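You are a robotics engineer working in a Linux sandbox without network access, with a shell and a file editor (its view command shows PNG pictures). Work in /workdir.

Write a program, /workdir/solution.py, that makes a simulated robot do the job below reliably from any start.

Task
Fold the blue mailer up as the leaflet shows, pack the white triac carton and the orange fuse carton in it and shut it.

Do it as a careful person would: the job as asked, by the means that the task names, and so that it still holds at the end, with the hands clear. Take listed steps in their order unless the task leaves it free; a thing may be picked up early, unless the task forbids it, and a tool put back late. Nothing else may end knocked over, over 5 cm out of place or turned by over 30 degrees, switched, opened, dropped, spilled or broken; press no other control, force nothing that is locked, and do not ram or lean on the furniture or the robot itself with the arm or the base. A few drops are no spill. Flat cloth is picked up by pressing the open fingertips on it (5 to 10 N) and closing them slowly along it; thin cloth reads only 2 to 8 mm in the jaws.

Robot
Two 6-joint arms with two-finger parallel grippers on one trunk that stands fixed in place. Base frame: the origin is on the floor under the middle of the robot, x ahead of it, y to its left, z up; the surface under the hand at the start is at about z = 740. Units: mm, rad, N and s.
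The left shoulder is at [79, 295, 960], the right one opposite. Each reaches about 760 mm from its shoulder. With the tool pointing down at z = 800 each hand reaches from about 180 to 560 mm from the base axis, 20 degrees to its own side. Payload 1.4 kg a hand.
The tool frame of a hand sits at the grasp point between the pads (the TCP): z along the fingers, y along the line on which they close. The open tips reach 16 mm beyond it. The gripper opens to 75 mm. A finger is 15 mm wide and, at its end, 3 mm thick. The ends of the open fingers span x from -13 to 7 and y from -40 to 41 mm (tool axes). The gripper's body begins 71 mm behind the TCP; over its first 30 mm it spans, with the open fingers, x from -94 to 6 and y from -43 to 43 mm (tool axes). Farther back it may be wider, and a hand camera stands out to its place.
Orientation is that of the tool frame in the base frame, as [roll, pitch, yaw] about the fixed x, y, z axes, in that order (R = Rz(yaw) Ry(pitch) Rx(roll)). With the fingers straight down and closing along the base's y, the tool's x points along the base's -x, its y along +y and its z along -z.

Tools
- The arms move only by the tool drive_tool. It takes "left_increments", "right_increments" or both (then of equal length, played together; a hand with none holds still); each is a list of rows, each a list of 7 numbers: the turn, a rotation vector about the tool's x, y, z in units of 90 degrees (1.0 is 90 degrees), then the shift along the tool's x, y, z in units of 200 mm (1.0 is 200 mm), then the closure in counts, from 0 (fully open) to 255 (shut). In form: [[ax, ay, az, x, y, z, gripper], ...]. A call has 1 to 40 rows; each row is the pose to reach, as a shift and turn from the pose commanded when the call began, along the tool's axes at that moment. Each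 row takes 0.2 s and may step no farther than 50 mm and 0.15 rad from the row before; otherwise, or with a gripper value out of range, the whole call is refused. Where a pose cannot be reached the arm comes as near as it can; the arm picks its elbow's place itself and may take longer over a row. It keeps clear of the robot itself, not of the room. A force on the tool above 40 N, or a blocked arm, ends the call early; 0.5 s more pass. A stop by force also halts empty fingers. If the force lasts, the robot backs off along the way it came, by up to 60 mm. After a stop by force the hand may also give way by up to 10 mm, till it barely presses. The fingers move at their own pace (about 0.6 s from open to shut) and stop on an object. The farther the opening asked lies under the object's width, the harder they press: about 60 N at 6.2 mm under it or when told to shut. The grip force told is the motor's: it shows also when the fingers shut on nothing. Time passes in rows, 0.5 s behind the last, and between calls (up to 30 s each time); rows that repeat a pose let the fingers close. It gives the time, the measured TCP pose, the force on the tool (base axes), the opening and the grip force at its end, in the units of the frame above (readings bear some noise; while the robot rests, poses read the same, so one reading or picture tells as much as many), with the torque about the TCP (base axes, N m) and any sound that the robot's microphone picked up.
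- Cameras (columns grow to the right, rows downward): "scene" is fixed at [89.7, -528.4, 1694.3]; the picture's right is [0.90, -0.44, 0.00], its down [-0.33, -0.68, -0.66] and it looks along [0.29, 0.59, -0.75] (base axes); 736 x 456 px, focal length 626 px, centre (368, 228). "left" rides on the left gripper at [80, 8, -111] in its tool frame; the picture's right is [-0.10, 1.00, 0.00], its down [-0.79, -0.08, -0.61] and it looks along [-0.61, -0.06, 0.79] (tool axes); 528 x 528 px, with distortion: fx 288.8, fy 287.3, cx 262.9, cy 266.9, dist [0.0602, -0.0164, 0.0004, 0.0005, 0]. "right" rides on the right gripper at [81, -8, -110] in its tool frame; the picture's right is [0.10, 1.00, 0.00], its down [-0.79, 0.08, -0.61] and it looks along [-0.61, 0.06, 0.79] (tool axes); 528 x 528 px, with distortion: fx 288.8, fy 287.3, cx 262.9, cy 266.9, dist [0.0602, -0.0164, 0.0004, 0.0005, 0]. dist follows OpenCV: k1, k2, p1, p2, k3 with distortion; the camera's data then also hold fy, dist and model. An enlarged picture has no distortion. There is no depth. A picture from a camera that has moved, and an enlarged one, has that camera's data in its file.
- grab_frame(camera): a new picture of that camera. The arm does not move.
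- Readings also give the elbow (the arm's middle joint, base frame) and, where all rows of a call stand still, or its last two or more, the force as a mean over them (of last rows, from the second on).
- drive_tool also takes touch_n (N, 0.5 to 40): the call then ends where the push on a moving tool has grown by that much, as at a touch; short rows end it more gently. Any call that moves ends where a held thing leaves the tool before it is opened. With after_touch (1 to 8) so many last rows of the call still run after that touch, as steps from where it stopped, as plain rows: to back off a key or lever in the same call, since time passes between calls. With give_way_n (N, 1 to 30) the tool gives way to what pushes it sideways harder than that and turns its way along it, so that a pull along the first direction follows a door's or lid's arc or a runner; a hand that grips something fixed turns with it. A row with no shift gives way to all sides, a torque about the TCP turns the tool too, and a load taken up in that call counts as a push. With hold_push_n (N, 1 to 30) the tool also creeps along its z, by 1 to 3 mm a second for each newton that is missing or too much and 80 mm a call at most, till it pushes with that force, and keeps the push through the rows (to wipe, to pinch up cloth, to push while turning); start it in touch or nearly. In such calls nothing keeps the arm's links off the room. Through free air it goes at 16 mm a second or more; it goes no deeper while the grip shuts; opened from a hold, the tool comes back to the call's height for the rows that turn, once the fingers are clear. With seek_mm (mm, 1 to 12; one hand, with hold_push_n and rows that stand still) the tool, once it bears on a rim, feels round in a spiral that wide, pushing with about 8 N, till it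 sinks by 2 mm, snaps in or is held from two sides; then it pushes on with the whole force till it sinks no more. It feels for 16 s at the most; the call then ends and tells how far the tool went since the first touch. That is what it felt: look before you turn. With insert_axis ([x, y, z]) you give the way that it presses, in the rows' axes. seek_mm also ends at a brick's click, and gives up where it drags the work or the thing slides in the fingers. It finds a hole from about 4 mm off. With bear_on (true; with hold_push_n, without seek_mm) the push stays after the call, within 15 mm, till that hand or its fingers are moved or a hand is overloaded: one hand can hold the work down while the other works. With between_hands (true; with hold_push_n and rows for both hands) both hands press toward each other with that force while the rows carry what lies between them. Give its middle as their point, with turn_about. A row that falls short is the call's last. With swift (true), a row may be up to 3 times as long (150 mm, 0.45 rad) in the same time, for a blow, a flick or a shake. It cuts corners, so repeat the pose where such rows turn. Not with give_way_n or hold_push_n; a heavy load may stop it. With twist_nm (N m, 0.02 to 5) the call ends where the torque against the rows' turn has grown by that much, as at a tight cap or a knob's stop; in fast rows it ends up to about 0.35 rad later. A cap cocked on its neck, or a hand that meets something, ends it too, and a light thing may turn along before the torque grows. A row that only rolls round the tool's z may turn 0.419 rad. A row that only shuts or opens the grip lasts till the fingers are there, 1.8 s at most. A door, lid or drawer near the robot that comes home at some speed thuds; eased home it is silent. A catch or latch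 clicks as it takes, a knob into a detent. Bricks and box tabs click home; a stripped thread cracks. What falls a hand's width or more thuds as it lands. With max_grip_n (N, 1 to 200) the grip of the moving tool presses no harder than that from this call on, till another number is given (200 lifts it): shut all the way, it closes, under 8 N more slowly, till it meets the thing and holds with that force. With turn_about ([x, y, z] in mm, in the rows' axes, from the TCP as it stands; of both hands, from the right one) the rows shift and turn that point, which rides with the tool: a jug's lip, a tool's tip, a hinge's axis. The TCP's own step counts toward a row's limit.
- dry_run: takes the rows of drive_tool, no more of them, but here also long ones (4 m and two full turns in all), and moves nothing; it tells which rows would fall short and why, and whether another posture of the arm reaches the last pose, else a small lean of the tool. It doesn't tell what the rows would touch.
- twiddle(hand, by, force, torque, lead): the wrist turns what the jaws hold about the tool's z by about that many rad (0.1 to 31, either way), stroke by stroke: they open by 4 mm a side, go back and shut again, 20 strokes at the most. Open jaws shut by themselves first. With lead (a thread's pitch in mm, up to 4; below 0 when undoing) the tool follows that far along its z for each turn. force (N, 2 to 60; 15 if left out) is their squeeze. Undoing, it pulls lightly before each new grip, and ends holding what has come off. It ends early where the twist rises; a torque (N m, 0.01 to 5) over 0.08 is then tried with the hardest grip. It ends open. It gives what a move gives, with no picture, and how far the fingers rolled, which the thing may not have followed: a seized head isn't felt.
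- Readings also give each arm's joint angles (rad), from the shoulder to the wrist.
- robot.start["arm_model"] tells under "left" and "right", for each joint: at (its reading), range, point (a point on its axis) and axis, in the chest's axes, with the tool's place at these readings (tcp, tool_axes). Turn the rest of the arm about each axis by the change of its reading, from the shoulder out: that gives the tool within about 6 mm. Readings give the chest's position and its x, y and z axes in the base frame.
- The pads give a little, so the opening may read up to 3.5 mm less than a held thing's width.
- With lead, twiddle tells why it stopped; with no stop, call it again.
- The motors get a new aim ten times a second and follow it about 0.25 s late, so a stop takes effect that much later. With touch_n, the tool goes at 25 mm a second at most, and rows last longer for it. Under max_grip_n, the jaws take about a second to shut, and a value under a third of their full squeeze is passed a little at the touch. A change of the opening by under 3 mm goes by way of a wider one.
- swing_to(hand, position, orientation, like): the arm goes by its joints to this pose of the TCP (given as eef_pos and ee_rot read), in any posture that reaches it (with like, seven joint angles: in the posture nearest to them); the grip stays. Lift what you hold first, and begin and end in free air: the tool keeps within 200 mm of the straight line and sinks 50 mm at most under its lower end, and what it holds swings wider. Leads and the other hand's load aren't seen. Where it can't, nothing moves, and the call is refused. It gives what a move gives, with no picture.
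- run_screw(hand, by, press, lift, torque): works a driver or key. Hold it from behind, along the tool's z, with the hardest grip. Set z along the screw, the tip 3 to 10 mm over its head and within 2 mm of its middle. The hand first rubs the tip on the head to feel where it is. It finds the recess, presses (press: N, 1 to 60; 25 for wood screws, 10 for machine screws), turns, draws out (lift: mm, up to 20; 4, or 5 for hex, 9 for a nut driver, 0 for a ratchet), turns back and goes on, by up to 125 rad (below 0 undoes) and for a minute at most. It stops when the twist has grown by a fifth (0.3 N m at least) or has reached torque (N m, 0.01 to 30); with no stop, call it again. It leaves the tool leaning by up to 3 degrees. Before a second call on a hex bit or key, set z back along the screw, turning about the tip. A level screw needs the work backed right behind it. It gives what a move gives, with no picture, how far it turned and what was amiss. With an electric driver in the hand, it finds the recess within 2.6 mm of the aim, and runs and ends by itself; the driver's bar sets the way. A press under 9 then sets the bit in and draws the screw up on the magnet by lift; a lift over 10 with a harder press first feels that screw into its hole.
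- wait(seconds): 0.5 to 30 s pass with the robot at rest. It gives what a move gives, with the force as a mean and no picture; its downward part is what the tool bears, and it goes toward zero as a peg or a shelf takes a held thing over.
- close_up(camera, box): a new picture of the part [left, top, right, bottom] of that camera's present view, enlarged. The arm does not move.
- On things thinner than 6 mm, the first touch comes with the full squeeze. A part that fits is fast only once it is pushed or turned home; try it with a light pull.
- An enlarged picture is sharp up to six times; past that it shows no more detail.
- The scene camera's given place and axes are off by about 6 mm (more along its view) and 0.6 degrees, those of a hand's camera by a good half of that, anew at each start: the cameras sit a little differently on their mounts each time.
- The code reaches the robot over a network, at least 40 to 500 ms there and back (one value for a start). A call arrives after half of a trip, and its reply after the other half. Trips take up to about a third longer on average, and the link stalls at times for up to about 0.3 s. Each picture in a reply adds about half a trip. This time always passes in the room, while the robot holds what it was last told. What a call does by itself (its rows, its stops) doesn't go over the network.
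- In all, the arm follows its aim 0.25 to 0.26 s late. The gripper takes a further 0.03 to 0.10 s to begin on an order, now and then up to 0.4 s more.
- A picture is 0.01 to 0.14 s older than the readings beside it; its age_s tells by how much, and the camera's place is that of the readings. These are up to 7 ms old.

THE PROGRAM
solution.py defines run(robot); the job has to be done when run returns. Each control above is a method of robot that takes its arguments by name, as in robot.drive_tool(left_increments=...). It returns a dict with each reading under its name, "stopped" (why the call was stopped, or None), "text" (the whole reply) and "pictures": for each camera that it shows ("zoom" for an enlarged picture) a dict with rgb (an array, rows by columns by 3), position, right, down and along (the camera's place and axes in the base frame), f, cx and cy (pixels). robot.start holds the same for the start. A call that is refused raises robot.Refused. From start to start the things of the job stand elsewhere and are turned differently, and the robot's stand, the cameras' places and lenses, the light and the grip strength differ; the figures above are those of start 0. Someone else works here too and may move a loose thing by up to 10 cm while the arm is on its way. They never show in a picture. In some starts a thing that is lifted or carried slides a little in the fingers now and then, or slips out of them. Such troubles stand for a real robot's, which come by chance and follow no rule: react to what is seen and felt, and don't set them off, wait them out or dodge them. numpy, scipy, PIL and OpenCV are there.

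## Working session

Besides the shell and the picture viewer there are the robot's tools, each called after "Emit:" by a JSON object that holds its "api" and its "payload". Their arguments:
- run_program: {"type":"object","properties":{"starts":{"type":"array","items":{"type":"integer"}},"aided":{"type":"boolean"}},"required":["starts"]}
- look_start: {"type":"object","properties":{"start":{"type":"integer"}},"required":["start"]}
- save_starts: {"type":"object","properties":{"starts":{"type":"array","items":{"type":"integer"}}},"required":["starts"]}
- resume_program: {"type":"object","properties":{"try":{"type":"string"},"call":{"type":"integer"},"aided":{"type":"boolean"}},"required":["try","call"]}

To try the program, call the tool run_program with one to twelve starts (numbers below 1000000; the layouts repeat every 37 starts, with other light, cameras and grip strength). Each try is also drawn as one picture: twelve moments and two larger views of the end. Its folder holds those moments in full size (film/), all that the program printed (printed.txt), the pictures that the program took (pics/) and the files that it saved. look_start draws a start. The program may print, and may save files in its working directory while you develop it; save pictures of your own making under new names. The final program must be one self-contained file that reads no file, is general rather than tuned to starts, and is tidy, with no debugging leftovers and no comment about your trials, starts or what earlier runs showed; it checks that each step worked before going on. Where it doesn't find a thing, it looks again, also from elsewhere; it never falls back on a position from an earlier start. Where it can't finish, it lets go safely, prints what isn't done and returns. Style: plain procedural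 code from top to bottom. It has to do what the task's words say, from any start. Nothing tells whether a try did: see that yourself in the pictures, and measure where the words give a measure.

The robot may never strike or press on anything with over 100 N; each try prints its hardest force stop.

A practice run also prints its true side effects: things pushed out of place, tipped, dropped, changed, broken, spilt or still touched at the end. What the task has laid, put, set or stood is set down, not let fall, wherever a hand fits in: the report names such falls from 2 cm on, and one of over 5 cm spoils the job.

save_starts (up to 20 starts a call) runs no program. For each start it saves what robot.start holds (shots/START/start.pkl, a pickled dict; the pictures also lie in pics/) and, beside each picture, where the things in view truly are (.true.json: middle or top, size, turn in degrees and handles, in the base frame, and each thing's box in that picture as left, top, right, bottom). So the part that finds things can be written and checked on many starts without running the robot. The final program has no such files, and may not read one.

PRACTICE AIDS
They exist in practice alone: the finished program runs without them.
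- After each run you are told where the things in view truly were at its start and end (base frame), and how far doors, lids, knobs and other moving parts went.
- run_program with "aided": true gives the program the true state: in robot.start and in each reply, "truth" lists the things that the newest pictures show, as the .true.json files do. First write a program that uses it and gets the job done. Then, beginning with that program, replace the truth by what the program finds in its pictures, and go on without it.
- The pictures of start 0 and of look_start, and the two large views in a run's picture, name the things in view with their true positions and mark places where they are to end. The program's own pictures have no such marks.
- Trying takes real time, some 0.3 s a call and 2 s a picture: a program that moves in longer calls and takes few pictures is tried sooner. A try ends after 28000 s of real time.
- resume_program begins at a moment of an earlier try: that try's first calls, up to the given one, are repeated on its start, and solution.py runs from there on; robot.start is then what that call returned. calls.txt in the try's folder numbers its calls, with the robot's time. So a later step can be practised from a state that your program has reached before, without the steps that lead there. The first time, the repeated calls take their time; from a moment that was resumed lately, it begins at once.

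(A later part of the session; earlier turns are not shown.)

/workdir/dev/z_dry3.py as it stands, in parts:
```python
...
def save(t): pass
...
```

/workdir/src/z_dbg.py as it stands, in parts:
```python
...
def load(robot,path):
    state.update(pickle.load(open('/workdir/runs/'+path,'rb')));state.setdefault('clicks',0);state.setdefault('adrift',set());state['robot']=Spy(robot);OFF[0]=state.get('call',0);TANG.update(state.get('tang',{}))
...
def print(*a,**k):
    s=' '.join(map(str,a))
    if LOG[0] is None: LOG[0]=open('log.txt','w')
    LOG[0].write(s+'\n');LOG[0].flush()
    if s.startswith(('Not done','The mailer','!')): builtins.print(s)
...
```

Emit:
{"api": "run_program", "payload": {"starts": [0,4,5,7,8,11,14,17], "aided": true}}

```text
start 0: the program ran to its end; ended at 303 s after 193 calls; force stops 0; side effects: none; picture: runs/059_start0/film.png
truly, at the start (base frame, mm): blue mailer middle [379.0, 131.0, 741.0], turned -107.0 degrees; blue mailer inside top [383.0, 130.0, 743.0], turned -107.0 degrees; orange fuse carton middle [470.0, -114.0, 749.0], turned -42.0 degrees; blue mailer left front ear middle [331.0, 266.0, 741.0], turned to -0.0 degrees (shut 90.0, open 0.0); cartridge fuse middle [369.0, -580.0, 751.0], turned -90.0 degrees; blue mailer front wall middle [296.0, 157.0, 741.0], turned to 0.0 degrees (shut 90.0, open 0.0); cartridge fuse middle [413.0, -580.0, 751.0], turned -90.0 degrees; fuse rest middle [390.0, -580.0, 745.0], turned -90.0 degrees; scrap tray middle [335.0, -405.0, 751.0], turned -90.0 degrees; blue mailer left outer wall middle [415.0, 250.0, 741.0], turned to -0.0 degrees (shut 90.0, open 0.0); blue mailer left wall top middle [425.0, 282.0, 741.0], turned to 0.0 degrees (shut 90.0,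 open 0.0); ring choke middle [365.0, -650.0, 746.0], turned -90.0 degrees; blue mailer left inner wall middle [435.0, 314.0, 741.0], turned to 0.0 degrees (shut 90.0, open 0.0); blue mailer left back ear middle [495.0, 216.0, 741.0], turned to 0.0 degrees (shut 90.0, open 0.0); ring choke middle [425.0, -650.0, 746.0], turned -90.0 degrees; blue mailer back wall middle [462.0, 106.0, 741.0], turned to -0.0 degrees (shut 90.0, open 0.0)
truly, at the end (base frame, mm): blue mailer middle [379.0, 131.0, 741.0], turned -107.0 degrees; white triac carton middle [550.0, -181.0, 749.0], turned 14.0 degrees; blue mailer inside top [383.0, 130.0, 743.0], turned -107.0 degrees; orange fuse carton middle [344.0, -307.0, 749.0], turned 178.0 degrees; scrap tray middle [335.0, -405.0, 751.0], turned -90.0 degrees; blue mailer left front ear middle [331.0, 266.0, 741.0], turned to -0.0 degrees (shut 90.0, open 0.0); cartridge fuse middle [369.0, -580.0, 751.0], turned -90.0 degrees; scorched processor middle [335.0, -225.0, 757.0], turned -90.0 degrees; fuse rest middle [390.0, -580.0, 745.0], turned -90.0 degrees; chip stand middle [335.0, -225.0, 747.0], turned -90.0 degrees; blue mailer left inner wall middle [435.0, 314.0, 741.0], turned to 0.0 degrees (shut 90.0, open 0.0); red thumb nut middle [503.0, -370.0, 790.0], turned -90.0 degrees; cartridge fuse middle [413.0, -580.0, 751.0], turned -90.0 degrees; blue mailer left wall top middle [425.0, 282.0, 741.0], turned to 0.0 degrees (shut 90.0, open 0.0); finned cooler middle [503.0, -320.0, 780.0], turned -90.0 degrees; blue mailer left outer wall middle [415.0, 250.0, 741.0], turned to -0.0 degrees (shut 90.0, open 0.0)
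truly, parts that move: blue mailer left front ear turns from 90 (shut) to 0 (open) degrees: -0 at the start, -0 to -0 on the way, -0 at the end; blue mailer front wall turns from 90 (shut) to 0 (open) degrees: 0 at the start, 0 to 0 on the way, 0 at the end; blue mailer left outer wall turns from 90 (shut) to 0 (open) degrees: -0 at the start, -0 to -0 on the way, -0 at the end; blue mailer left wall top turns from 90 (shut) to 0 (open) degrees: 0 at the start, 0 to 0 on the way, 0 at the end; blue mailer left inner wall turns from 90 (shut) to 0 (open) degrees: 0 at the start, 0 to 0 on the way, 0 at the end; blue mailer left back ear turns from 90 (shut) to 0 (open) degrees: 0 at the start, 0 to 0 on the way, 0 at the end; blue mailer back wall turns from 90 (shut) to 0 (open) degrees: -0 at the start, -0 to -0 on the way, -0 at the end; blue mailer right outer wall turns from 90 (shut) to 0 (open) degrees: -0 at the start, -0 to -0 on the way, -0 at the end
Not done: fold the mailer, pack the cartons, shut the lid (the cartons could not be put out of the way).

start 4: the program ran to its end; ended at 756 s after 360 calls; force stops 0; side effects: none; picture: runs/059_start4/film.png
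truly, at the start (base frame, mm): blue mailer middle [475.0, 79.0, 741.0], turned -51.0 degrees; white triac carton middle [632.0, -191.0, 749.0], turned 2.0 degrees; blue mailer inside top [478.0, 82.0, 743.0], turned -51.0 degrees; orange fuse carton middle [458.0, -148.0, 749.0], turned 18.0 degrees; blue mailer left front ear middle [336.0, 115.0, 741.0], turned to -0.0 degrees (shut 90.0, open 0.0); blue mailer front wall middle [407.0, 25.0, 741.0], turned to 0.0 degrees (shut 90.0, open 0.0); scrap tray middle [435.0, -505.0, 751.0], turned -90.0 degrees; blue mailer left outer wall middle [397.0, 176.0, 741.0], turned to -0.0 degrees (shut 90.0, open 0.0); blue mailer left wall top middle [376.0, 203.0, 741.0], turned to 0.0 degrees (shut 90.0, open 0.0); blue mailer left inner wall middle [355.0, 229.0, 741.0], turned to 0.0 degrees (shut 90.0, open 0.0); cartridge fuse middle [469.0, -680.0, 751.0], turned -90.0 degrees; blue mailer left back ear middle [469.0, 223.0, 741.0], turned to 0.0 degrees (shut 90.0, open 0.0); fuse rest middle [490.0, -680.0, 745.0], turned -90.0 degrees; blue mailer right front ear middle [480.0, -64.0, 741.0], turned to -0.0 degrees (shut 90.0, open 0.0); scorched processor middle [435.0, -325.0, 757.0], turned -90.0 degrees; cartridge fuse middle [513.0, -680.0, 751.0], turned -90.0 degrees
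truly, at the end (base frame, mm): blue mailer middle [407.0, 123.0, 741.0], turned -89.0 degrees; white triac carton middle [410.0, 152.0, 752.0], turned 1.0 degrees; blue mailer inside top [411.0, 123.0, 743.0], turned -89.0 degrees; orange fuse carton middle [456.0, -212.0, 749.0], turned 11.0 degrees; scorched processor middle [435.0, -325.0, 757.0], turned -90.0 degrees; scrap tray middle [435.0, -505.0, 751.0], turned -90.0 degrees; chip stand middle [435.0, -325.0, 747.0], turned -90.0 degrees; blue mailer left front ear middle [373.0, 213.0, 772.0], turned to 89.5 degrees (shut 90.0, open 0.0); blue mailer left wall top middle [406.0, 213.0, 803.0], turned to 80.4 degrees (shut 90.0, open 0.0); blue mailer left outer wall middle [406.0, 216.0, 772.0], turned to 89.6 degrees (shut 90.0, open 0.0); blue mailer left lid wing middle [470.0, 228.0, 858.0], turned to 0.2 degrees (shut 90.0, open 0.0); blue mailer left inner wall middle [406.0, 209.0, 774.0], turned to 98.9 degrees (shut 90.0, open 0.0); blue mailer front wall middle [348.0, 122.0, 772.0], turned to 86.3 degrees (shut 90.0, open 0.0); blue mailer tuck flap middle [475.0, 123.0, 939.0], turned to -0.0 degrees (shut 90.0, open 0.0); red thumb nut middle [603.0, -370.0, 790.0], turned -90.0 degrees; red thumb nut middle [603.0, -470.0, 790.0], turned -90.0 degrees
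truly, parts that move: blue mailer left front ear turns from 90 (shut) to 0 (open) degrees: -0 at the start, -27 to 156 on the way, 89.5 at the end; blue mailer front wall turns from 90 (shut) to 0 (open) degrees: 0 at the start, -1.4 to 146 on the way, 86.3 at the end; blue mailer left outer wall turns from 90 (shut) to 0 (open) degrees: -0 at the start, -0 to 90.4 on the way, 89.6 at the end; blue mailer left wall top turns from 90 (shut) to 0 (open) degrees: 0 at the start, 0 to 98 on the way, 80.4 at the end; blue mailer left inner wall turns from 90 (shut) to 0 (open) degrees: 0 at the start, 0 to 110.7 on the way, 98.9 at the end; blue mailer left back ear turns from 90 (shut) to 0 (open) degrees: 0 at the start, -13.4 to 141.4 on the way, 89.5 at the end; blue mailer right front ear turns from 90 (shut) to 0 (open) degrees: -0 at the start, -19.2 to 153.1 on the way, 89.5 at the end; blue mailer back wall turns from 90 (shut) to 0 (open) degrees: -0 at the start, -0 to 92.4 on the way, 85.9 at the end
Not done: pack the cartons, shut the lid (the white carton was not found).

start 5: the program ran to its end; ended at 758 s after 376 calls; force stops 0; side effects: none; picture: runs/059_start5/film.png
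truly, at the start (base frame, mm): blue mailer middle [368.0, 197.0, 741.0], turned -80.0 degrees; white triac carton middle [314.0, -40.0, 749.0], turned 117.0 degrees; blue mailer inside top [372.0, 198.0, 743.0], turned -80.0 degrees; orange fuse carton middle [589.0, 28.0, 749.0], turned -171.0 degrees; scrap tray middle [335.0, -355.0, 751.0], turned -90.0 degrees; cartridge fuse middle [369.0, -530.0, 751.0], turned -90.0 degrees; blue mailer left outer wall middle [348.0, 320.0, 741.0], turned to -0.0 degrees (shut 90.0, open 0.0); blue mailer front wall middle [283.0, 183.0, 741.0], turned to 0.0 degrees (shut 90.0, open 0.0); fuse rest middle [390.0, -530.0, 745.0], turned -90.0 degrees; blue mailer left front ear middle [265.0, 296.0, 741.0], turned to -0.0 degrees (shut 90.0, open 0.0); red thumb nut middle [503.0, -320.0, 790.0], turned -90.0 degrees; cartridge fuse middle [413.0, -530.0, 751.0], turned -90.0 degrees; blue mailer back wall middle [454.0, 212.0, 741.0], turned to -0.0 degrees (shut 90.0, open 0.0); blue mailer left wall top middle [342.0, 353.0, 741.0], turned to 0.0 degrees (shut 90.0, open 0.0); blue mailer left back ear middle [433.0, 325.0, 741.0], turned to 0.0 degrees (shut 90.0, open 0.0); blue mailer left inner wall middle [336.0, 386.0, 741.0], turned to 0.0 degrees (shut 90.0, open 0.0)
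truly, at the end (base frame, mm): blue mailer middle [393.0, 122.0, 741.0], turned -86.0 degrees; white triac carton middle [393.0, 151.0, 752.0], turned 5.0 degrees; blue mailer inside top [397.0, 122.0, 743.0], turned -86.0 degrees; orange fuse carton middle [611.0, -114.0, 749.0], turned -162.0 degrees; scrap tray middle [335.0, -355.0, 751.0], turned -90.0 degrees; cartridge fuse middle [369.0, -530.0, 751.0], turned -90.0 degrees; fuse rest middle [390.0, -530.0, 745.0], turned -90.0 degrees; cartridge fuse middle [413.0, -530.0, 751.0], turned -90.0 degrees; blue mailer left wall top middle [387.0, 212.0, 803.0], turned to 80.5 degrees (shut 90.0, open 0.0); blue mailer left lid wing middle [451.0, 231.0, 858.0], turned to 0.2 degrees (shut 90.0, open 0.0); blue mailer left front ear middle [353.0, 209.0, 772.0], turned to 89.5 degrees (shut 90.0, open 0.0); ring choke middle [365.0, -600.0, 746.0], turned -90.0 degrees; blue mailer left outer wall middle [386.0, 215.0, 772.0], turned to 89.6 degrees (shut 90.0, open 0.0); blue mailer left inner wall middle [387.0, 208.0, 774.0], turned to 98.7 degrees (shut 90.0, open 0.0); red thumb nut middle [503.0, -320.0, 790.0], turned -90.0 degrees; ring choke middle [425.0, -600.0, 746.0], turned -90.0 degrees
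truly, parts that move: blue mailer left outer wall turns from 90 (shut) to 0 (open) degrees: -0 at the start, -0.1 to 90.4 on the way, 89.6 at the end; blue mailer front wall turns from 90 (shut) to 0 (open) degrees: 0 at the start, 0 to 145.7 on the way, 86.2 at the end; blue mailer left front ear turns from 90 (shut) to 0 (open) degrees: -0 at the start, -26.1 to 153.6 on the way, 89.5 at the end; blue mailer back wall turns from 90 (shut) to 0 (open) degrees: -0 at the start, -0 to 92.4 on the way, 85.9 at the end; blue mailer left wall top turns from 90 (shut) to 0 (open) degrees: 0 at the start, 0 to 98.3 on the way, 80.5 at the end; blue mailer left back ear turns from 90 (shut) to 0 (open) degrees: 0 at the start, -13.4 to 155.5 on the way, 89.5 at the end; blue mailer left inner wall turns from 90 (shut) to 0 (open) degrees: 0 at the start, 0 to 110.7 on the way, 98.7 at the end; blue mailer right outer wall turns from 90 (shut) to 0 (open) degrees: -0 at the start, -0 to 90.4 on the way, 89.6 at the end
Not done: pack the cartons, shut the lid (the white carton was not found).

start 7: the program ran to its end; ended at 1015 s after 420 calls; force stops 0; side effects: none; picture: runs/059_start7/film.png
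truly, at the start (base frame, mm): blue mailer middle [334.0, 206.0, 741.0], turned -95.0 degrees; white triac carton middle [323.0, -107.0, 749.0], turned -31.0 degrees; blue mailer inside top [338.0, 206.0, 743.0], turned -95.0 degrees; orange fuse carton middle [479.0, -70.0, 749.0], turned 49.0 degrees; scrap tray middle [335.0, -405.0, 751.0], turned -90.0 degrees; red thumb nut middle [503.0, -370.0, 790.0], turned -90.0 degrees; blue mailer front wall middle [248.0, 214.0, 741.0], turned to -0.0 degrees (shut 90.0, open 0.0); blue mailer back wall middle [421.0, 198.0, 741.0], turned to -0.0 degrees (shut 90.0, open 0.0); blue mailer left outer wall middle [345.0, 330.0, 741.0], turned to -0.0 degrees (shut 90.0, open 0.0); cartridge fuse middle [369.0, -580.0, 751.0], turned -90.0 degrees; cartridge fuse middle [413.0, -580.0, 751.0], turned -90.0 degrees; fuse rest middle [390.0, -580.0, 745.0], turned -90.0 degrees; finned cooler middle [503.0, -320.0, 780.0], turned -90.0 degrees; blue mailer right outer wall middle [323.0, 83.0, 741.0], turned to -0.0 degrees (shut 90.0, open 0.0); blue mailer left front ear middle [259.0, 328.0, 741.0], turned to -0.0 degrees (shut 90.0, open 0.0); blue mailer left back ear middle [430.0, 313.0, 741.0], turned to 0.0 degrees (shut 90.0, open 0.0)
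truly, at the end (base frame, mm): blue mailer middle [387.0, 123.0, 741.0], turned -87.0 degrees; white triac carton middle [389.0, 154.0, 752.0], turned 3.0 degrees; blue mailer inside top [391.0, 123.0, 743.0], turned -87.0 degrees; orange fuse carton middle [608.0, -213.0, 749.0], turned 9.0 degrees; scrap tray middle [335.0, -405.0, 751.0], turned -90.0 degrees; cartridge fuse middle [369.0, -580.0, 751.0], turned -90.0 degrees; scorched processor middle [335.0, -225.0, 757.0], turned -90.0 degrees; fuse rest middle [390.0, -580.0, 745.0], turned -90.0 degrees; red thumb nut middle [503.0, -370.0, 790.0], turned -90.0 degrees; blue mailer left wall top middle [381.0, 213.0, 803.0], turned to 80.3 degrees (shut 90.0, open 0.0); blue mailer left lid wing middle [445.0, 231.0, 858.0], turned to 0.2 degrees (shut 90.0, open 0.0); chip stand middle [335.0, -225.0, 747.0], turned -90.0 degrees; cartridge fuse middle [413.0, -580.0, 751.0], turned -90.0 degrees; blue mailer left front ear middle [348.0, 211.0, 772.0], turned to 89.5 degrees (shut 90.0, open 0.0); blue mailer left outer wall middle [381.0, 217.0, 772.0], turned to 89.6 degrees (shut 90.0, open 0.0); blue mailer left inner wall middle [382.0, 210.0, 774.0], turned to 99.0 degrees (shut 90.0, open 0.0)
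truly, parts that move: blue mailer front wall turns from 90 (shut) to 0 (open) degrees: -0 at the start, -0 to 146 on the way, 86.3 at the end; blue mailer back wall turns from 90 (shut) to 0 (open) degrees: -0 at the start, -0 to 92.4 on the way, 86.2 at the end; blue mailer left outer wall turns from 90 (shut) to 0 (open) degrees: -0 at the start, -0 to 90.4 on the way, 89.6 at the end; blue mailer right outer wall turns from 90 (shut) to 0 (open) degrees: -0 at the start, -0 to 90.4 on the way, 89.5 at the end; blue mailer left front ear turns from 90 (shut) to 0 (open) degrees: -0 at the start, -26.7 to 150.3 on the way, 89.5 at the end; blue mailer left back ear turns from 90 (shut) to 0 (open) degrees: 0 at the start, -13.5 to 154.3 on the way, 89.5 at the end; blue mailer left wall top turns from 90 (shut) to 0 (open) degrees: 0 at the start, 0 to 98.9 on the way, 80.3 at the end; blue mailer right front ear turns from 90 (shut) to 0 (open) degrees: -0 at the start, -19.5 to 154.2 on the way, 89.5 at the end
Not done: pack the cartons, shut the lid (the white carton was not found).

start 8: the program ran to its end; ended at 775 s after 331 calls; force stops 0; side effects: none; picture: runs/059_start8/film.png
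truly, at the start (base frame, mm): blue mailer middle [296.0, 40.0, 741.0], turned -97.0 degrees; white triac carton middle [394.0, -252.0, 749.0], turned -95.0 degrees; blue mailer inside top [300.0, 40.0, 743.0], turned -97.0 degrees; orange fuse carton middle [291.0, -244.0, 749.0], turned 77.0 degrees; blue mailer right inner wall middle [273.0, -150.0, 741.0], turned to 0.0 degrees (shut 90.0, open 0.0); blue mailer right wall top middle [277.0, -117.0, 741.0], turned to 0.0 degrees (shut 90.0, open 0.0); blue mailer right outer wall middle [281.0, -83.0, 741.0], turned to -0.0 degrees (shut 90.0, open 0.0); blue mailer right back ear middle [367.0, -84.0, 741.0], turned to 0.0 degrees (shut 90.0, open 0.0); scorched processor middle [285.0, -325.0, 757.0], turned -90.0 degrees; blue mailer right front ear middle [197.0, -63.0, 741.0], turned to -0.0 degrees (shut 90.0, open 0.0); chip stand middle [285.0, -325.0, 747.0], turned -90.0 degrees; blue mailer left inner wall middle [320.0, 230.0, 741.0], turned to 0.0 degrees (shut 90.0, open 0.0); blue mailer right lid wing middle [455.0, -85.0, 741.0], turned to 0.0 degrees (shut 90.0, open 0.0); red thumb nut middle [453.0, -370.0, 790.0], turned -90.0 degrees; blue mailer left wall top middle [316.0, 197.0, 741.0], turned to 0.0 degrees (shut 90.0, open 0.0); blue mailer back wall middle [383.0, 29.0, 741.0], turned to -0.0 degrees (shut 90.0, open 0.0)
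truly, at the end (base frame, mm): blue mailer middle [365.0, 129.0, 741.0], turned -90.0 degrees; white triac carton middle [367.0, 158.0, 752.0], turned -180.0 degrees; blue mailer inside top [369.0, 129.0, 743.0], turned -90.0 degrees; orange fuse carton middle [291.0, -244.0, 749.0], turned 77.0 degrees; scorched processor middle [285.0, -325.0, 757.0], turned -90.0 degrees; scrap tray middle [285.0, -505.0, 751.0], turned -90.0 degrees; chip stand middle [285.0, -325.0, 747.0], turned -90.0 degrees; red thumb nut middle [453.0, -470.0, 790.0], turned -90.0 degrees; red thumb nut middle [453.0, -370.0, 790.0], turned -90.0 degrees; finned cooler middle [453.0, -420.0, 780.0], turned -90.0 degrees; processor middle [453.0, -420.0, 764.0], turned -90.0 degrees; mainboard middle [445.0, -420.0, 760.0], turned -90.0 degrees; blue mailer left wall top middle [365.0, 219.0, 803.0], turned to 80.0 degrees (shut 90.0, open 0.0); blue mailer left lid wing middle [430.0, 234.0, 858.0], turned to 0.2 degrees (shut 90.0, open 0.0); blue mailer left front ear middle [331.0, 219.0, 772.0], turned to 89.5 degrees (shut 90.0, open 0.0); blue mailer left outer wall middle [365.0, 223.0, 772.0], turned to 89.6 degrees (shut 90.0, open 0.0)
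truly, parts that move: blue mailer right inner wall turns from 90 (shut) to 0 (open) degrees: 0 at the start, 0 to 109.4 on the way, 95.9 at the end; blue mailer right wall top turns from 90 (shut) to 0 (open) degrees: 0 at the start, 0 to 99.1 on the way, 83.3 at the end; blue mailer right outer wall turns from 90 (shut) to 0 (open) degrees: -0 at the start, -0 to 90.4 on the way, 89.5 at the end; blue mailer right back ear turns from 90 (shut) to 0 (open) degrees: 0 at the start, -27.8 to 151.3 on the way, 89.5 at the end; blue mailer right front ear turns from 90 (shut) to 0 (open) degrees: -0 at the start, -21.3 to 155.3 on the way, 89.5 at the end; blue mailer left inner wall turns from 90 (shut) to 0 (open) degrees: 0 at the start, 0 to 110.8 on the way, 99.2 at the end; blue mailer right lid wing turns from 90 (shut) to 0 (open) degrees: 0 at the start, -8.6 to 10.9 on the way, 1.1 at the end; blue mailer left wall top turns from 90 (shut) to 0 (open) degrees: 0 at the start, 0 to 99 on the way, 80 at the end
Not done: pack the cartons, shut the lid (the white carton was not found).

start 11: the program ran to its end; ended at 404 s after 198 calls; force stops 0; side effects: none; picture: runs/059_start11/film.png
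truly, at the start (base frame, mm): blue mailer middle [490.0, 36.0, 741.0], turned -123.0 degrees; white triac carton middle [525.0, -308.0, 749.0], turned 157.0 degrees; blue mailer inside top [494.0, 34.0, 743.0], turned -123.0 degrees; orange fuse carton middle [621.0, -211.0, 749.0], turned -34.0 degrees; scrap tray middle [435.0, -555.0, 751.0], turned -90.0 degrees; scorched processor middle [435.0, -375.0, 757.0], turned -90.0 degrees; chip stand middle [435.0, -375.0, 747.0], turned -90.0 degrees; blue mailer left front ear middle [480.0, 179.0, 741.0], turned to -0.0 degrees (shut 90.0, open 0.0); cartridge fuse middle [469.0, -730.0, 751.0], turned -90.0 degrees; blue mailer left inner wall middle [593.0, 197.0, 741.0], turned to 0.0 degrees (shut 90.0, open 0.0); red thumb nut middle [603.0, -520.0, 790.0], turned -90.0 degrees; fuse rest middle [490.0, -730.0, 745.0], turned -90.0 degrees; blue mailer left wall top middle [575.0, 169.0, 741.0], turned to 0.0 degrees (shut 90.0, open 0.0); red thumb nut middle [603.0, -420.0, 790.0], turned -90.0 degrees; finned cooler middle [603.0, -470.0, 780.0], turned -90.0 degrees; cartridge fuse middle [513.0, -730.0, 751.0], turned -90.0 degrees
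truly, at the end (base frame, mm): blue mailer middle [410.0, 110.0, 758.0], turned -87.0 degrees; white triac carton middle [525.0, -308.0, 749.0], turned 157.0 degrees; blue mailer inside top [415.0, 111.0, 759.0], turned -87.0 degrees; orange fuse carton middle [621.0, -211.0, 749.0], turned -34.0 degrees; blue mailer left inner wall middle [399.0, 301.0, 759.0], turned to -0.0 degrees (shut 90.0, open 0.0); blue mailer left front ear middle [352.0, 222.0, 804.0], turned to -10.6 degrees (shut 90.0, open 0.0); scorched processor middle [435.0, -375.0, 757.0], turned -90.0 degrees; blue mailer left wall top middle [401.0, 268.0, 759.0], turned to 0.1 degrees (shut 90.0, open 0.0); chip stand middle [435.0, -375.0, 747.0], turned -90.0 degrees; blue mailer left outer wall middle [403.0, 234.0, 758.0], turned to 0.3 degrees (shut 90.0, open 0.0); scrap tray middle [435.0, -555.0, 751.0], turned -90.0 degrees; blue mailer left back ear middle [487.0, 230.0, 742.0], turned to 0.1 degrees (shut 90.0, open 0.0); blue mailer front wall middle [363.0, 108.0, 804.0], turned to 86.2 degrees (shut 90.0, open 0.0); red thumb nut middle [603.0, -420.0, 790.0], turned -90.0 degrees; finned cooler middle [603.0, -470.0, 780.0], turned -90.0 degrees; red thumb nut middle [603.0, -520.0, 790.0], turned -90.0 degrees
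truly, parts that move: blue mailer left front ear turns from 90 (shut) to 0 (open) degrees: -0 at the start, -23.4 to -0 on the way, -10.6 at the end; blue mailer left inner wall turns from 90 (shut) to 0 (open) degrees: 0 at the start, 0 to 0 on the way, -0 at the end; blue mailer left wall top turns from 90 (shut) to 0 (open) degrees: 0 at the start, 0 to 0.2 on the way, 0.1 at the end; blue mailer right inner wall turns from 90 (shut) to 0 (open) degrees: 0 at the start, -0.1 to 0 on the way, -0.1 at the end; blue mailer right wall top turns from 90 (shut) to 0 (open) degrees: 0 at the start, 0 to 0.1 on the way, -0 at the end; blue mailer front wall turns from 90 (shut) to 0 (open) degrees: 0 at the start, -1.4 to 144.8 on the way, 86.2 at the end; blue mailer left outer wall turns from 90 (shut) to 0 (open) degrees: -0 at the start, -0 to 2.6 on the way, 0.3 at the end; blue mailer right front ear turns from 90 (shut) to 0 (open) degrees: -0 at the start, -15.1 to -0 on the way, -3.8 at the end
Not done: fold the mailer, pack the cartons, shut the lid (the back wall could not be lifted).

start 14: the program ran to its end; ended at 907 s after 458 calls; force stops 0; side effects: white triac carton was let fall 4 cm into its place; picture: runs/059_start14/film.png
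truly, at the start (base frame, mm): blue mailer middle [353.0, 217.0, 741.0], turned -89.0 degrees; white triac carton middle [314.0, -62.0, 749.0], turned -84.0 degrees; blue mailer inside top [357.0, 217.0, 743.0], turned -89.0 degrees; orange fuse carton middle [563.0, -55.0, 749.0], turned 113.0 degrees; scrap tray middle [335.0, -355.0, 751.0], turned -90.0 degrees; blue mailer front wall middle [266.0, 216.0, 741.0], turned to -0.0 degrees (shut 90.0, open 0.0); blue mailer left front ear middle [265.0, 331.0, 741.0], turned to -0.0 degrees (shut 90.0, open 0.0); blue mailer left outer wall middle [351.0, 341.0, 741.0], turned to -0.0 degrees (shut 90.0, open 0.0); blue mailer back wall middle [440.0, 219.0, 741.0], turned to -0.0 degrees (shut 90.0, open 0.0); cartridge fuse middle [369.0, -530.0, 751.0], turned -90.0 degrees; blue mailer right front ear middle [269.0, 101.0, 741.0], turned to -0.0 degrees (shut 90.0, open 0.0); blue mailer left wall top middle [350.0, 375.0, 741.0], turned to 0.0 degrees (shut 90.0, open 0.0); blue mailer right outer wall middle [355.0, 93.0, 741.0], turned to -0.0 degrees (shut 90.0, open 0.0); blue mailer left back ear middle [437.0, 334.0, 741.0], turned to 0.0 degrees (shut 90.0, open 0.0); fuse rest middle [390.0, -530.0, 745.0], turned -90.0 degrees; cartridge fuse middle [413.0, -530.0, 751.0], turned -90.0 degrees
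truly, at the end (base frame, mm): blue mailer middle [401.0, 130.0, 741.0], turned -89.0 degrees; white triac carton middle [381.0, -60.0, 749.0], turned -174.0 degrees; blue mailer inside top [405.0, 130.0, 743.0], turned -89.0 degrees; orange fuse carton middle [360.0, -261.0, 749.0], turned -172.0 degrees; scrap tray middle [335.0, -355.0, 751.0], turned -90.0 degrees; cartridge fuse middle [369.0, -530.0, 751.0], turned -90.0 degrees; fuse rest middle [390.0, -530.0, 745.0], turned -90.0 degrees; blue mailer left wall top middle [399.0, 220.0, 803.0], turned to 81.1 degrees (shut 90.0, open 0.0); blue mailer left front ear middle [365.0, 220.0, 772.0], turned to 89.5 degrees (shut 90.0, open 0.0); ring choke middle [365.0, -600.0, 746.0], turned -90.0 degrees; blue mailer left lid wing middle [466.0, 236.0, 858.0], turned to 0.2 degrees (shut 90.0, open 0.0); blue mailer left outer wall middle [399.0, 224.0, 772.0], turned to 89.6 degrees (shut 90.0, open 0.0); blue mailer left inner wall middle [399.0, 217.0, 774.0], turned to 98.2 degrees (shut 90.0, open 0.0); red thumb nut middle [503.0, -320.0, 790.0], turned -90.0 degrees; ring choke middle [425.0, -600.0, 746.0], turned -90.0 degrees; scorched processor middle [335.0, -175.0, 757.0], turned -90.0 degrees
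truly, parts that move: blue mailer front wall turns from 90 (shut) to 0 (open) degrees: -0 at the start, -0 to 145.7 on the way, 85.7 at the end; blue mailer left front ear turns from 90 (shut) to 0 (open) degrees: -0 at the start, -25.9 to 153.4 on the way, 89.5 at the end; blue mailer left outer wall turns from 90 (shut) to 0 (open) degrees: -0 at the start, -0 to 90.4 on the way, 89.6 at the end; blue mailer back wall turns from 90 (shut) to 0 (open) degrees: -0 at the start, -0 to 92.4 on the way, 85.3 at the end; blue mailer right front ear turns from 90 (shut) to 0 (open) degrees: -0 at the start, -19.4 to 150.8 on the way, 89.5 at the end; blue mailer left wall top turns from 90 (shut) to 0 (open) degrees: 0 at the start, 0 to 96.2 on the way, 81.1 at the end; blue mailer right outer wall turns from 90 (shut) to 0 (open) degrees: -0 at the start, -0 to 90.4 on the way, 89.6 at the end; blue mailer left back ear turns from 90 (shut) to 0 (open) degrees: 0 at the start, -13.5 to 149.5 on the way, 89.5 at the end
Not done: pack the cartons, shut the lid (the cartons could not be put in the box).

start 17: the program ran to its end; ended at 900 s after 444 calls; force stops 0; side effects: none; picture: runs/059_start17/film.png
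truly, at the start (base frame, mm): blue mailer middle [445.0, 59.0, 741.0], turned -83.0 degrees; white triac carton middle [737.0, -190.0, 749.0], turned -68.0 degrees; blue mailer inside top [449.0, 59.0, 743.0], turned -83.0 degrees; orange fuse carton middle [563.0, -239.0, 749.0], turned 164.0 degrees; blue mailer left front ear middle [346.0, 162.0, 741.0], turned to -0.0 degrees (shut 90.0, open 0.0); blue mailer front wall middle [359.0, 48.0, 741.0], turned to -0.0 degrees (shut 90.0, open 0.0); scrap tray middle [435.0, -505.0, 751.0], turned -90.0 degrees; blue mailer left outer wall middle [430.0, 182.0, 741.0], turned to -0.0 degrees (shut 90.0, open 0.0); blue mailer left wall top middle [425.0, 215.0, 741.0], turned to 0.0 degrees (shut 90.0, open 0.0); blue mailer left inner wall middle [421.0, 248.0, 741.0], turned to 0.0 degrees (shut 90.0, open 0.0); cartridge fuse middle [469.0, -680.0, 751.0], turned -90.0 degrees; blue mailer right front ear middle [375.0, -66.0, 741.0], turned to -0.0 degrees (shut 90.0, open 0.0); blue mailer left back ear middle [516.0, 184.0, 741.0], turned to 0.0 degrees (shut 90.0, open 0.0); fuse rest middle [490.0, -680.0, 745.0], turned -90.0 degrees; blue mailer back wall middle [532.0, 70.0, 741.0], turned to -0.0 degrees (shut 90.0, open 0.0); cartridge fuse middle [513.0, -680.0, 751.0], turned -90.0 degrees
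truly, at the end (base frame, mm): blue mailer middle [406.0, 131.0, 741.0], turned -87.0 degrees; white triac carton middle [409.0, 162.0, 752.0], turned 3.0 degrees; blue mailer inside top [410.0, 131.0, 743.0], turned -87.0 degrees; orange fuse carton middle [563.0, -240.0, 749.0], turned 165.0 degrees; scorched processor middle [435.0, -325.0, 757.0], turned -90.0 degrees; scrap tray middle [435.0, -505.0, 751.0], turned -90.0 degrees; chip stand middle [435.0, -325.0, 747.0], turned -90.0 degrees; blue mailer left wall top middle [402.0, 221.0, 803.0], turned to 80.1 degrees (shut 90.0, open 0.0); blue mailer left front ear middle [368.0, 219.0, 772.0], turned to 89.5 degrees (shut 90.0, open 0.0); blue mailer left lid wing middle [467.0, 238.0, 858.0], turned to 0.2 degrees (shut 90.0, open 0.0); blue mailer left outer wall middle [401.0, 224.0, 772.0], turned to 89.6 degrees (shut 90.0, open 0.0); blue mailer left inner wall middle [402.0, 217.0, 774.0], turned to 99.2 degrees (shut 90.0, open 0.0); blue mailer front wall middle [348.0, 128.0, 772.0], turned to 86.1 degrees (shut 90.0, open 0.0); blue mailer tuck flap middle [480.0, 135.0, 938.0], turned to -0.1 degrees (shut 90.0, open 0.0); blue mailer lid middle [472.0, 134.0, 857.0], turned to -1.4 degrees (shut 90.0, open 0.0); red thumb nut middle [603.0, -470.0, 790.0], turned -90.0 degrees
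truly, parts that move: blue mailer left front ear turns from 90 (shut) to 0 (open) degrees: -0 at the start, -27.2 to 155.5 on the way, 89.5 at the end; blue mailer front wall turns from 90 (shut) to 0 (open) degrees: -0 at the start, -1 to 146.1 on the way, 86.1 at the end; blue mailer left outer wall turns from 90 (shut) to 0 (open) degrees: -0 at the start, -0 to 90.4 on the way, 89.6 at the end; blue mailer left wall top turns from 90 (shut) to 0 (open) degrees: 0 at the start, 0 to 98.8 on the way, 80.1 at the end; blue mailer left inner wall turns from 90 (shut) to 0 (open) degrees: 0 at the start, 0 to 111.5 on the way, 99.2 at the end; blue mailer right front ear turns from 90 (shut) to 0 (open) degrees: -0 at the start, -20.5 to 151.4 on the way, 89.5 at the end; blue mailer left back ear turns from 90 (shut) to 0 (open) degrees: 0 at the start, -13.4 to 147.1 on the way, 89.5 at the end; blue mailer back wall turns from 90 (shut) to 0 (open) degrees: -0 at the start, -0 to 92.4 on the way, 86.1 at the end
Not done: pack the cartons, shut the lid (the white carton was not found).
```

```bash
cd /workdir; grep -E "white|orange|park|pick_up|pull|hover" runs/059_start0/log.txt | cut -c1-140 | head -40; echo; sed -n '/SAVED box/,$p' runs/059_start14/log.txt | grep -vE "^(look_at|rest|view_box|stand_by)" | cut -c1-150 | head -42
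```

```text
rest:687 #1 r [ 539 -140  165] off [-1  1  1] F [ 0  0 -1] g75.1/0 blue[379, 131, 741, -107, 0] orange[470, -114, 749, -42, 0]
       white[344, -134, 749, 2, 0]
hover:943 #38 r [270  19  69] off [-2 -2  0] F [0 0 0] g75.1/0 
pick_up:963 #40 r [268  34   4] off [ 0 -1 -2] F [0 0 1] g75.1/0 
pick_up:964 #41 r [268  34   3] off [ 0 -1 -3] F [0 0 2] g47.5/23 
pick_up:966 #42 r [268  34  45] off [ 1  0 -1] F [0 0 0] g47.5/23 white[345, -134, 791, 2, 0]
park:1029 #43 r [254 245  44] off [ 2 -3 -2] F [0 0 2] g47.5/23 white[549, -181, 786, 13, 3]
set_down:975 #44 r [254 246   7] off [ 3 -2  1] F [ 0  0 -3] g47.5/23 white[550, -181, 750, 14, 1]
hover:943 #56 r [201 134  71] off [ 1 -1  1] F [0 0 0] g74.5/0 
pick_up:963 #58 r [207 154  22] off [ 2  1 16] F [-1  1 -7] g74.5/0 orange[413, -138, 749, -53, 0]
pick_up:964 #59 r [211 152   5] off [ 5  0 -1] F [0 0 1] g0.0/0 
pick_up:969 #60 r [234 140   9] off [ 28 -12   3] F [-4  2 -4] g74.3/0 orange[384, -161, 749, -79, 0]
hover:943 #70 r [298  95  68] off [ 1 -2 -1] F [0 0 1] g74.7/0 
pick_up:963 #72 r [285  88   6] off [ 0 -3  0] F [0 0 0] g74.7/0 
pick_up:964 #73 r [285  88   4] off [ 0 -2 -2] F [0 0 1] g43.6/23 orange[380, -161, 749, -79, 0]
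pick_up:966 #74 r [284  90  45] off [-1  0 -1] F [0 0 0] g43.6/24 orange[383, -160, 790, -79, 0]
park:1029 #75 r [428  93  45] off [ 0 -2 -1] F [0 0 1] g43.6/23 orange[351, -307, 790, 178, 1]
set_down:975 #76 r [431  87   4] off [ 3 -8 -2] F [ 0  1 -2] g43.6/23 orange[344, -308, 750, 178, 1]
hover:943 #88 r [432  74  66] off [-3  3 -3] F [ 0 -1  2] g74.5/0 
pick_up:963 #90 r [429  83   6] off [-2  0  0] F [0 0 0] g74.5/0 
pick_up:964 #91 r [430  81   3] off [-1 -2 -3] F [0 0 2] g43.6/24 orange[344, -304, 749, 179, 0]
pick_up:966 #92 r [430  83  45] off [-2  0 -1] F [0 0 0] g43.6/23 orange[346, -304, 791, 179, 0]
park:1029 #93 r [429  85  46] off [-1 -1  0] F [ 0  0 -1] g43.6/23 orange[349, -305, 792, 179, 0]
set_down:975 #94 r [430  81   3] off [ 0 -5 -3] F [0 0 1] g43.6/23 orange[344, -305, 749, 179, 0]
hover:943 #106 r [432  70  68] off [-1  0 -1] F [0 0 0] g74.5/0 
pick_up:963 #108 r [426  83   6] off [-2  1  0] F [ 0  0 -1] g74.5/0 
pick_up:964 #109 r [427  81   4] off [-1  0 -2] F [0 0 1] g43.6/23 orange[344, -302, 749, 179, 0]
pick_up:966 #110 r [427  82  46] off [-1  0  0] F [ 0  0 -1] g43.6/23 orange[345, -302, 791, 179, 0]
park:1029 #111 r [432  86  46] off [1 0 0] F [ 0  0 -1] g43.6/23 orange[347, -308, 792, 178, 0]
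set_down:975 #112 r [434  82   4] off [ 3 -4 -2] F [ 0  0 -1] g43.6/23 orange[342, -310, 749, 177, 0]
hover:943 #124 r [436  79  70] off [ 1 -1  0] F [0 0 0] g74.5/0 
pick_up:963 #126 r [435  81   6] off [ 1 -2  0] F [0 0 1] g74.5/0 
pick_up:964 #127 r [435  80   5] off [ 1 -3 -1] F [0 0 2] g43.6/23 
pick_up:966 #128 r [435  80  46] off [ 1 -3  0] F [0 0 1] g43.6/23 orange[343, -310, 790, 177, 0]
park:1029 #129 r [431  85  45] off [ 1 -1 -1] F [0 0 1] g43.6/22 orange[349, -308, 789, 178, 0]
set_down:975 #130 r [432  81   5] off [ 1 -5 -1] F [ 0  0 -2] g43.6/23 orange[344, -307, 749, 178, 0]
hover:943 #142 r [435  70  71] off [ 1 -1  2] F [ 0  1 -2] g74.5/0 
pick_up:963 #144 r [431  81   7] off [ 0 -2  1] F [0 0 0] g74.5/0 
pick_up:964 #145 r [432  79   6] off [ 1 -4  0] F [0 0 1] g43.6/21 
pick_up:966 #146 r [430  81  45] off [ 0 -1 -1] F [0 0 1] g43.6/22 orange[347, -306, 789, 178, 0]

SAVED box call 335 t 719.8
hover:943 #345 r [281  71  67] off [-1 -3  0] F [0 0 0] g74.8/0 
pick_up:963 #347 r [274  96   5] off [-2 -1 -1] F [0 0 0] g74.8/0 
pick_up:964 #348 r [275  94   3] off [-1 -2 -3] F [ 0 -1  2] g47.6/21 white[508, -139, 749, -161, 0]
   NOTE #349 ['stopped in row 4 (right hand): the held thing left the tool; the commanded pose is now the measured one']
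pick_up:966 #350 r [275  95  45] off [-1 -2 -1] F [0 1 0] g0.0/0 white[501, -141, 749, -161, 0]
pick_up:969 #351 r [275  96  47] off [-1 -1  1] F [ 0  1 -1] g75.0/0 
  MEASURE #357 r True moved [-0.9 -0.2 -0.1] {} err [-1.6  0.4 -0.4]
hover:943 #367 r [280  67  66] off [-2 -1 -1] F [0 0 0] g75.0/0 
pick_up:963 #369 r [273  88   6] off [-2 -1  0] F [0 0 0] g75.0/0 
pick_up:964 #370 r [274  88   4] off [-2 -2 -2] F [ 1 -1  2] g47.6/21 white[500, -138, 749, -161, 0]
pick_up:966 #371 r [274  86  42] off [-1 -4 -4] F [0 0 1] g47.6/21 white[499, -138, 787, -161, 1]
carry_in:1647 #372 r [193 -18  46] off [ 3 -3 -4] F [ 0 -1  2] g43.7/0 white[381, -60, 749, -174, 0]
   NOTE #373 ['stopped in row 3 (right hand): the held thing left the tool; the commanded pose is now the measured one']
carry_in:1649 #374 r [-28  -6  51] off [4 0 1] F [ 1 -1  2] g0.0/0 
set_down:975 #375 r [-23  -5   5] off [ 9 -2 -5] F [ 0 -1  0] g0.0/0 
set_down:976 #376 r [-23  -6   7] off [ 9 -3 -3] F [ 0  0 -1] g56.9/0 
set_down:977 #377 r [-25  -3  31] off [ 7  0 -9] F [ 0 -1  3] g56.9/0 
carry_in:1651 #378 r [ 32 -31 117] off [ 4  2 -3] F [ 0 -1  2] g56.9/0 
carry_in:1652 #379 r [ 33 -31 115] off [ 5  2 -4] F [ 0 -1  2] g75.0/0 
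  MEASURE #384 r True moved [ 2.5  1.3 -0.6] {} err [-1.8  1.9 -1. ]
  MEASURE #397 r True moved [ 0.1 -0.1  0.3] {} err [-1.7  1.9 -0.7]
  MEASURE #410 r True moved [-0.2 -0.  -0.1] {} err [-1.7  1.7 -0.7]
  MEASURE #423 r True moved [-0.3 -0.1  0.2] {} err [-1.6  1.4 -0.6]
  MEASURE #436 r True moved [-0.2  0.2  0. ] {} err [-1.8  1.2 -0.5]
  MEASURE #449 r True moved [0.1 0.2 0.1] {} err [-2.1  1.3 -0.5]
Not done: pack the cartons, shut the lid (the cartons could not be put in the box).
let_go:1839 #451 l [-288 -132  164] off [ 0 -5  0] F [0 1 2] g74.8/0 
let_go:1840 #452 l [-288 -132  164] off [ 0 -5  0] F [0 1 2] g74.8/0 
let_go:1839 #453 r [222 -21 128] off [ 2 -1 -2] F [0 0 0] g75.0/0 
let_go:1840 #454 r [222 -21 128] off [ 2 -1 -2] F [0 0 0] g75.0/0 
let_go:1841 #455 r [222 -21 128] off [ 2 -1 -2] F [0 0 0] g75.0/0 
```

```bash
cd /workdir; for s in 4 5 7 8 17 14; do grep -E "^view_box" <(sed -n '/SAVED box/,$p' runs/059_start$s/log.txt) | head -2 | tail -1 | cut -d' ' -f2 | tr -d '#' | xargs -I{} echo $s {}; done > /tmp/l.txt; cat > /tmp/t.py <<'EOF'
import pickle,numpy as np,glob
from PIL import Image
ims=[]
for l in open('/tmp/l.txt'):
    s,n=map(int,l.split());f=[f for f in sorted(glob.glob('/workdir/runs/059_start%d/shot*.pkl'%s)) if int(f[-7:-4])>n][0];print(f)
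    ims.append(pickle.load(open(f,'rb'))['rgb'][40:400,80:480])
Image.fromarray(np.vstack([np.hstack(ims[:3]),np.hstack(ims[3:])]).astype(np.uint8)).save('/tmp/m1.png')
EOF
python3 /tmp/t.py
```

```text
/workdir/runs/059_start4/shot333.pkl
/workdir/runs/059_start5/shot349.pkl
/workdir/runs/059_start7/shot393.pkl
/workdir/runs/059_start8/shot304.pkl
/workdir/runs/059_start17/shot417.pkl
/workdir/runs/059_start14/shot355.pkl
```

View /tmp/m1.png

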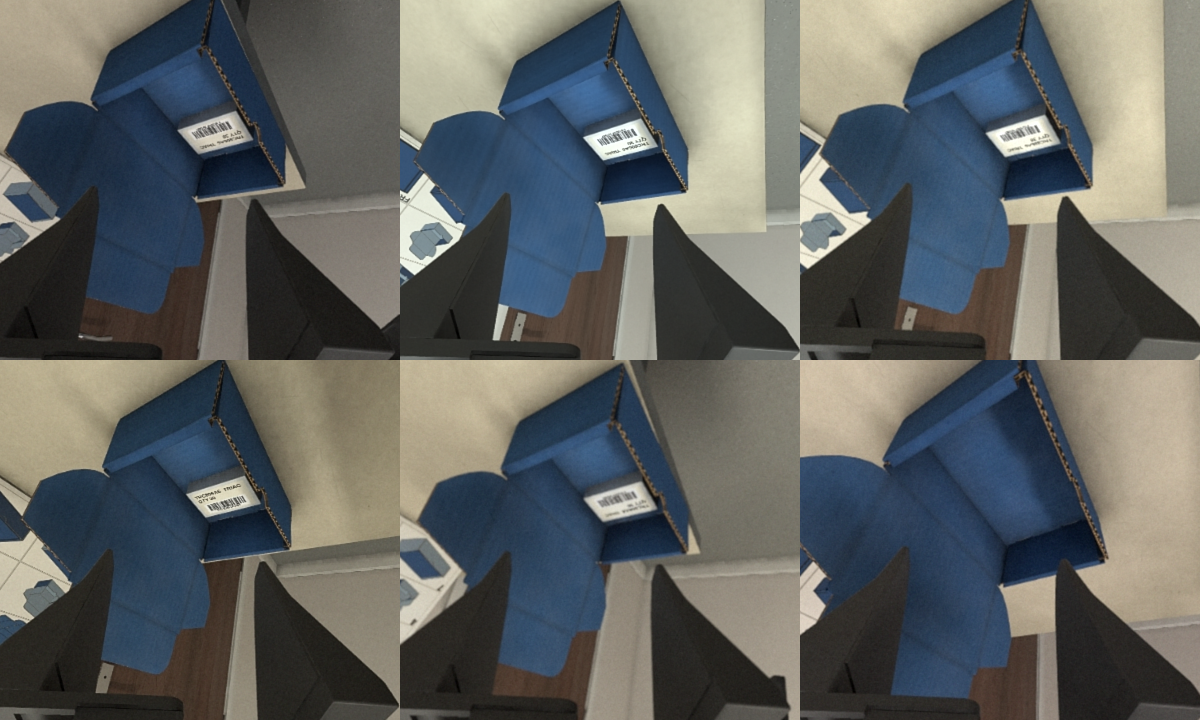

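```bash
cd /workdir; sed -n '/SAVED front/,$p' runs/059_start11/log.txt | cut -c1-160 | head -14; grep -B3 "SAVED front" runs/059_start11/log.txt | cut -c1-160; for s in 4 5 7 8 11 14 17; do echo "== $s: $(grep -c 'drag_blank:.*F.*F' runs/059_start$s/log.txt) $(grep SAVED runs/059_start$s/log.txt | cut -d' ' -f2,4 | tr '\n' ' ') $(grep -h "MEASURE.*front'" runs/059_start$s/log.txt | cut -d'{' -f2 | cut -d'}' -f1)"; done; grep -E "drag_blank" runs/059_start11/log.txt | cut -c1-170 | head -12
```

```text
SAVED front call 160 t 335.2
fold_back:1430 #161 r [190  59 108] off [ 0 -1 -2] F [0 0 0] g50.0/0 
fold_back:1431 #162 r [143 159  53] off [-1 -1 -7] F [0 1 0] g50.0/0 
fold_back:1432 #163 r [105 170  55] off [ 6 10  8] F [-3  2 -1] g50.2/0 blue[410, 113, 741, -87, 0]
fold_back:1433 #164 r [116  48  96] off [  0 -13 -10] F [1 0 1] g50.0/0 
fold_back:1434 #165 r [116  75  99] off [ 0 -8 -3] F [-1  1  0] g0.0/43 
withdraw:1325 #166 r [116  80  99] off [ 1 -3 -3] F [0 1 0] g40.1/0 
withdraw:1326 #167 r [159  86 116] off [  1  -1 -12] F [0 0 1] g40.1/0 
view_box:1246 #168 r [104 -71 179] off [ 2 -1 -4] F [0 0 2] g75.0/0 
  MEASURE #169 r True moved [ 1.9 -0.6  0.9] {'back': 25} err [1.1 0.4 0. ]
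stand_by:1239 #170 r [220 -21 127] off [ 0 -1 -3] F [0 0 1] g75.0/0 
fold_back:1430 #171 r [189  58 109] off [-1 -2 -1] F [0 0 0] g50.0/0 
fold_back:1431 #172 r [146 155  54] off [ 2 -5 -7] F [-2  3  0] g50.0/0 
fold_back:1432 #173 r [101 158  51] off [ 1 -1  2] F [ 1 -1  0] g50.0/0 back=14 Rwing=-2
view_box:1246 #158 r [101 -70 185] off [-1  0  2] F [ 0  0 -1] g75.0/0 
  MEASURE #159 r True moved [3.5 1.6 0.1] {'front': 77, 'back': 24} err [0.5 0.5 0.1]
stand_by:1239 #160 r [220 -22 129] off [ 0 -2 -1] F [0 0 0] g75.0/0 
SAVED front call 160 t 335.2
== 4: 9 laid 144 front 170 walls 186 earsright 208 side 253 earsleft 267 box 308  'front': 79, 'back': 23
== 5: 9 laid 160 front 186 walls 202 earsright 224 side 267 earsleft 281 box 324  'front': 75, 'back': 22
== 7: 18 laid 203 front 229 walls 245 earsright 267 side 302 earsleft 316 box 368  'front': 79, 'back': 20
== 8: 16 laid 119 front 147 walls 163 earsright 185 side 217 earsleft 231 box 279  'front': 77, 'back': 22
== 11: 20 laid 134 front 160  'front': 77, 'back': 24
== 14: 23 laid 173 front 199 walls 215 earsright 237 side 280 earsleft 294 box 335  'front': 69, 'back': 22
== 17: 29 laid 219 front 245 walls 261 earsright 283 side 317 earsleft 331 box 392  'front': 78, 'back': 21
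drag_blank:1090 #45 l [-158   76   64] off [-1  0  2] F [ 0  1 -1] g0.0/44 
drag_blank:1090 #46 r [158  76  61] off [1 0 0] F [ 0  0 -1] g0.0/44 
drag_blank:1091 #47 l [-156   75   15] off [ 0 -1  3] F [ 0  1 -1] g0.0/43 r [158  75  11] off [ 1 -1  1] F [0 0 0] g0.0/43 
drag_blank:1092 #48 l [-145   73    2] off [-1 -3 -1] F [ 2  0 -2] g0.0/43 r [140  78   2] off [-4  2  1] F [-2  0 -2] g0.0/43 blue[492, 38, 741, -122, 0]
drag_blank:1096 #49 l [-175 -116    0] off [ 0 13  0] F [ 1 -1 -1] g0.0/44 r [71 32  2] off [5 1 1] F [-3 -2 -3] g0.0/43 blue[420, 104, 742, -92, 0]
drag_blank:1104 #50 l [-179 -138    0] off [-1 10  0] F [ 1 -1 -1] g0.0/43 r [58 25  2] off [ 5 -2  1] F [-3 -2 -2] g0.0/43 blue[412, 114, 742, -88, 0]
drag_blank:1104 #51 l [-176 -141    0] off [-2  2  0] F [ 2  0 -1] g0.0/43 r [56 25  2] off [ 0 -7  1] F [-2 -1 -1] g0.0/43 blue[410, 114, 741, -88, 0]
drag_blank:1104 #52 l [-174 -139    0] off [-3 -6  0] F [ 2  1 -2] g0.0/43 r [58 29  2] off [-4 -9  0] F [-1  0 -1] g0.0/43 blue[410, 112, 742, -87, 0]
drag_blank:1104 #53 l [-174 -137    0] off [ -4 -12   0] F [ 3  2 -3] g0.0/43 r [58 30  2] off [ -9 -10   0] F [ 0  0 -1] g0.0/43 
drag_blank:1104 #54 l [-173 -136    0] off [ -4 -17   0] F [ 3  3 -3] g0.0/43 r [60 32  2] off [-12 -10   1] F [ 0  0 -1] g0.0/43 blue[411, 110, 742, -88, 0]
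drag_blank:1105 #55 l [-188 -139   48] off [-2 -3 -2] F [1 1 1] g0.0/43 r [77 37 49] off [ 1 -1 -2] F [0 0 0] g0.0/44 
drag_blank:1090 #65 l [-157   77   61] off [0 1 1] F [ 0  0 -1] g0.0/38 
```

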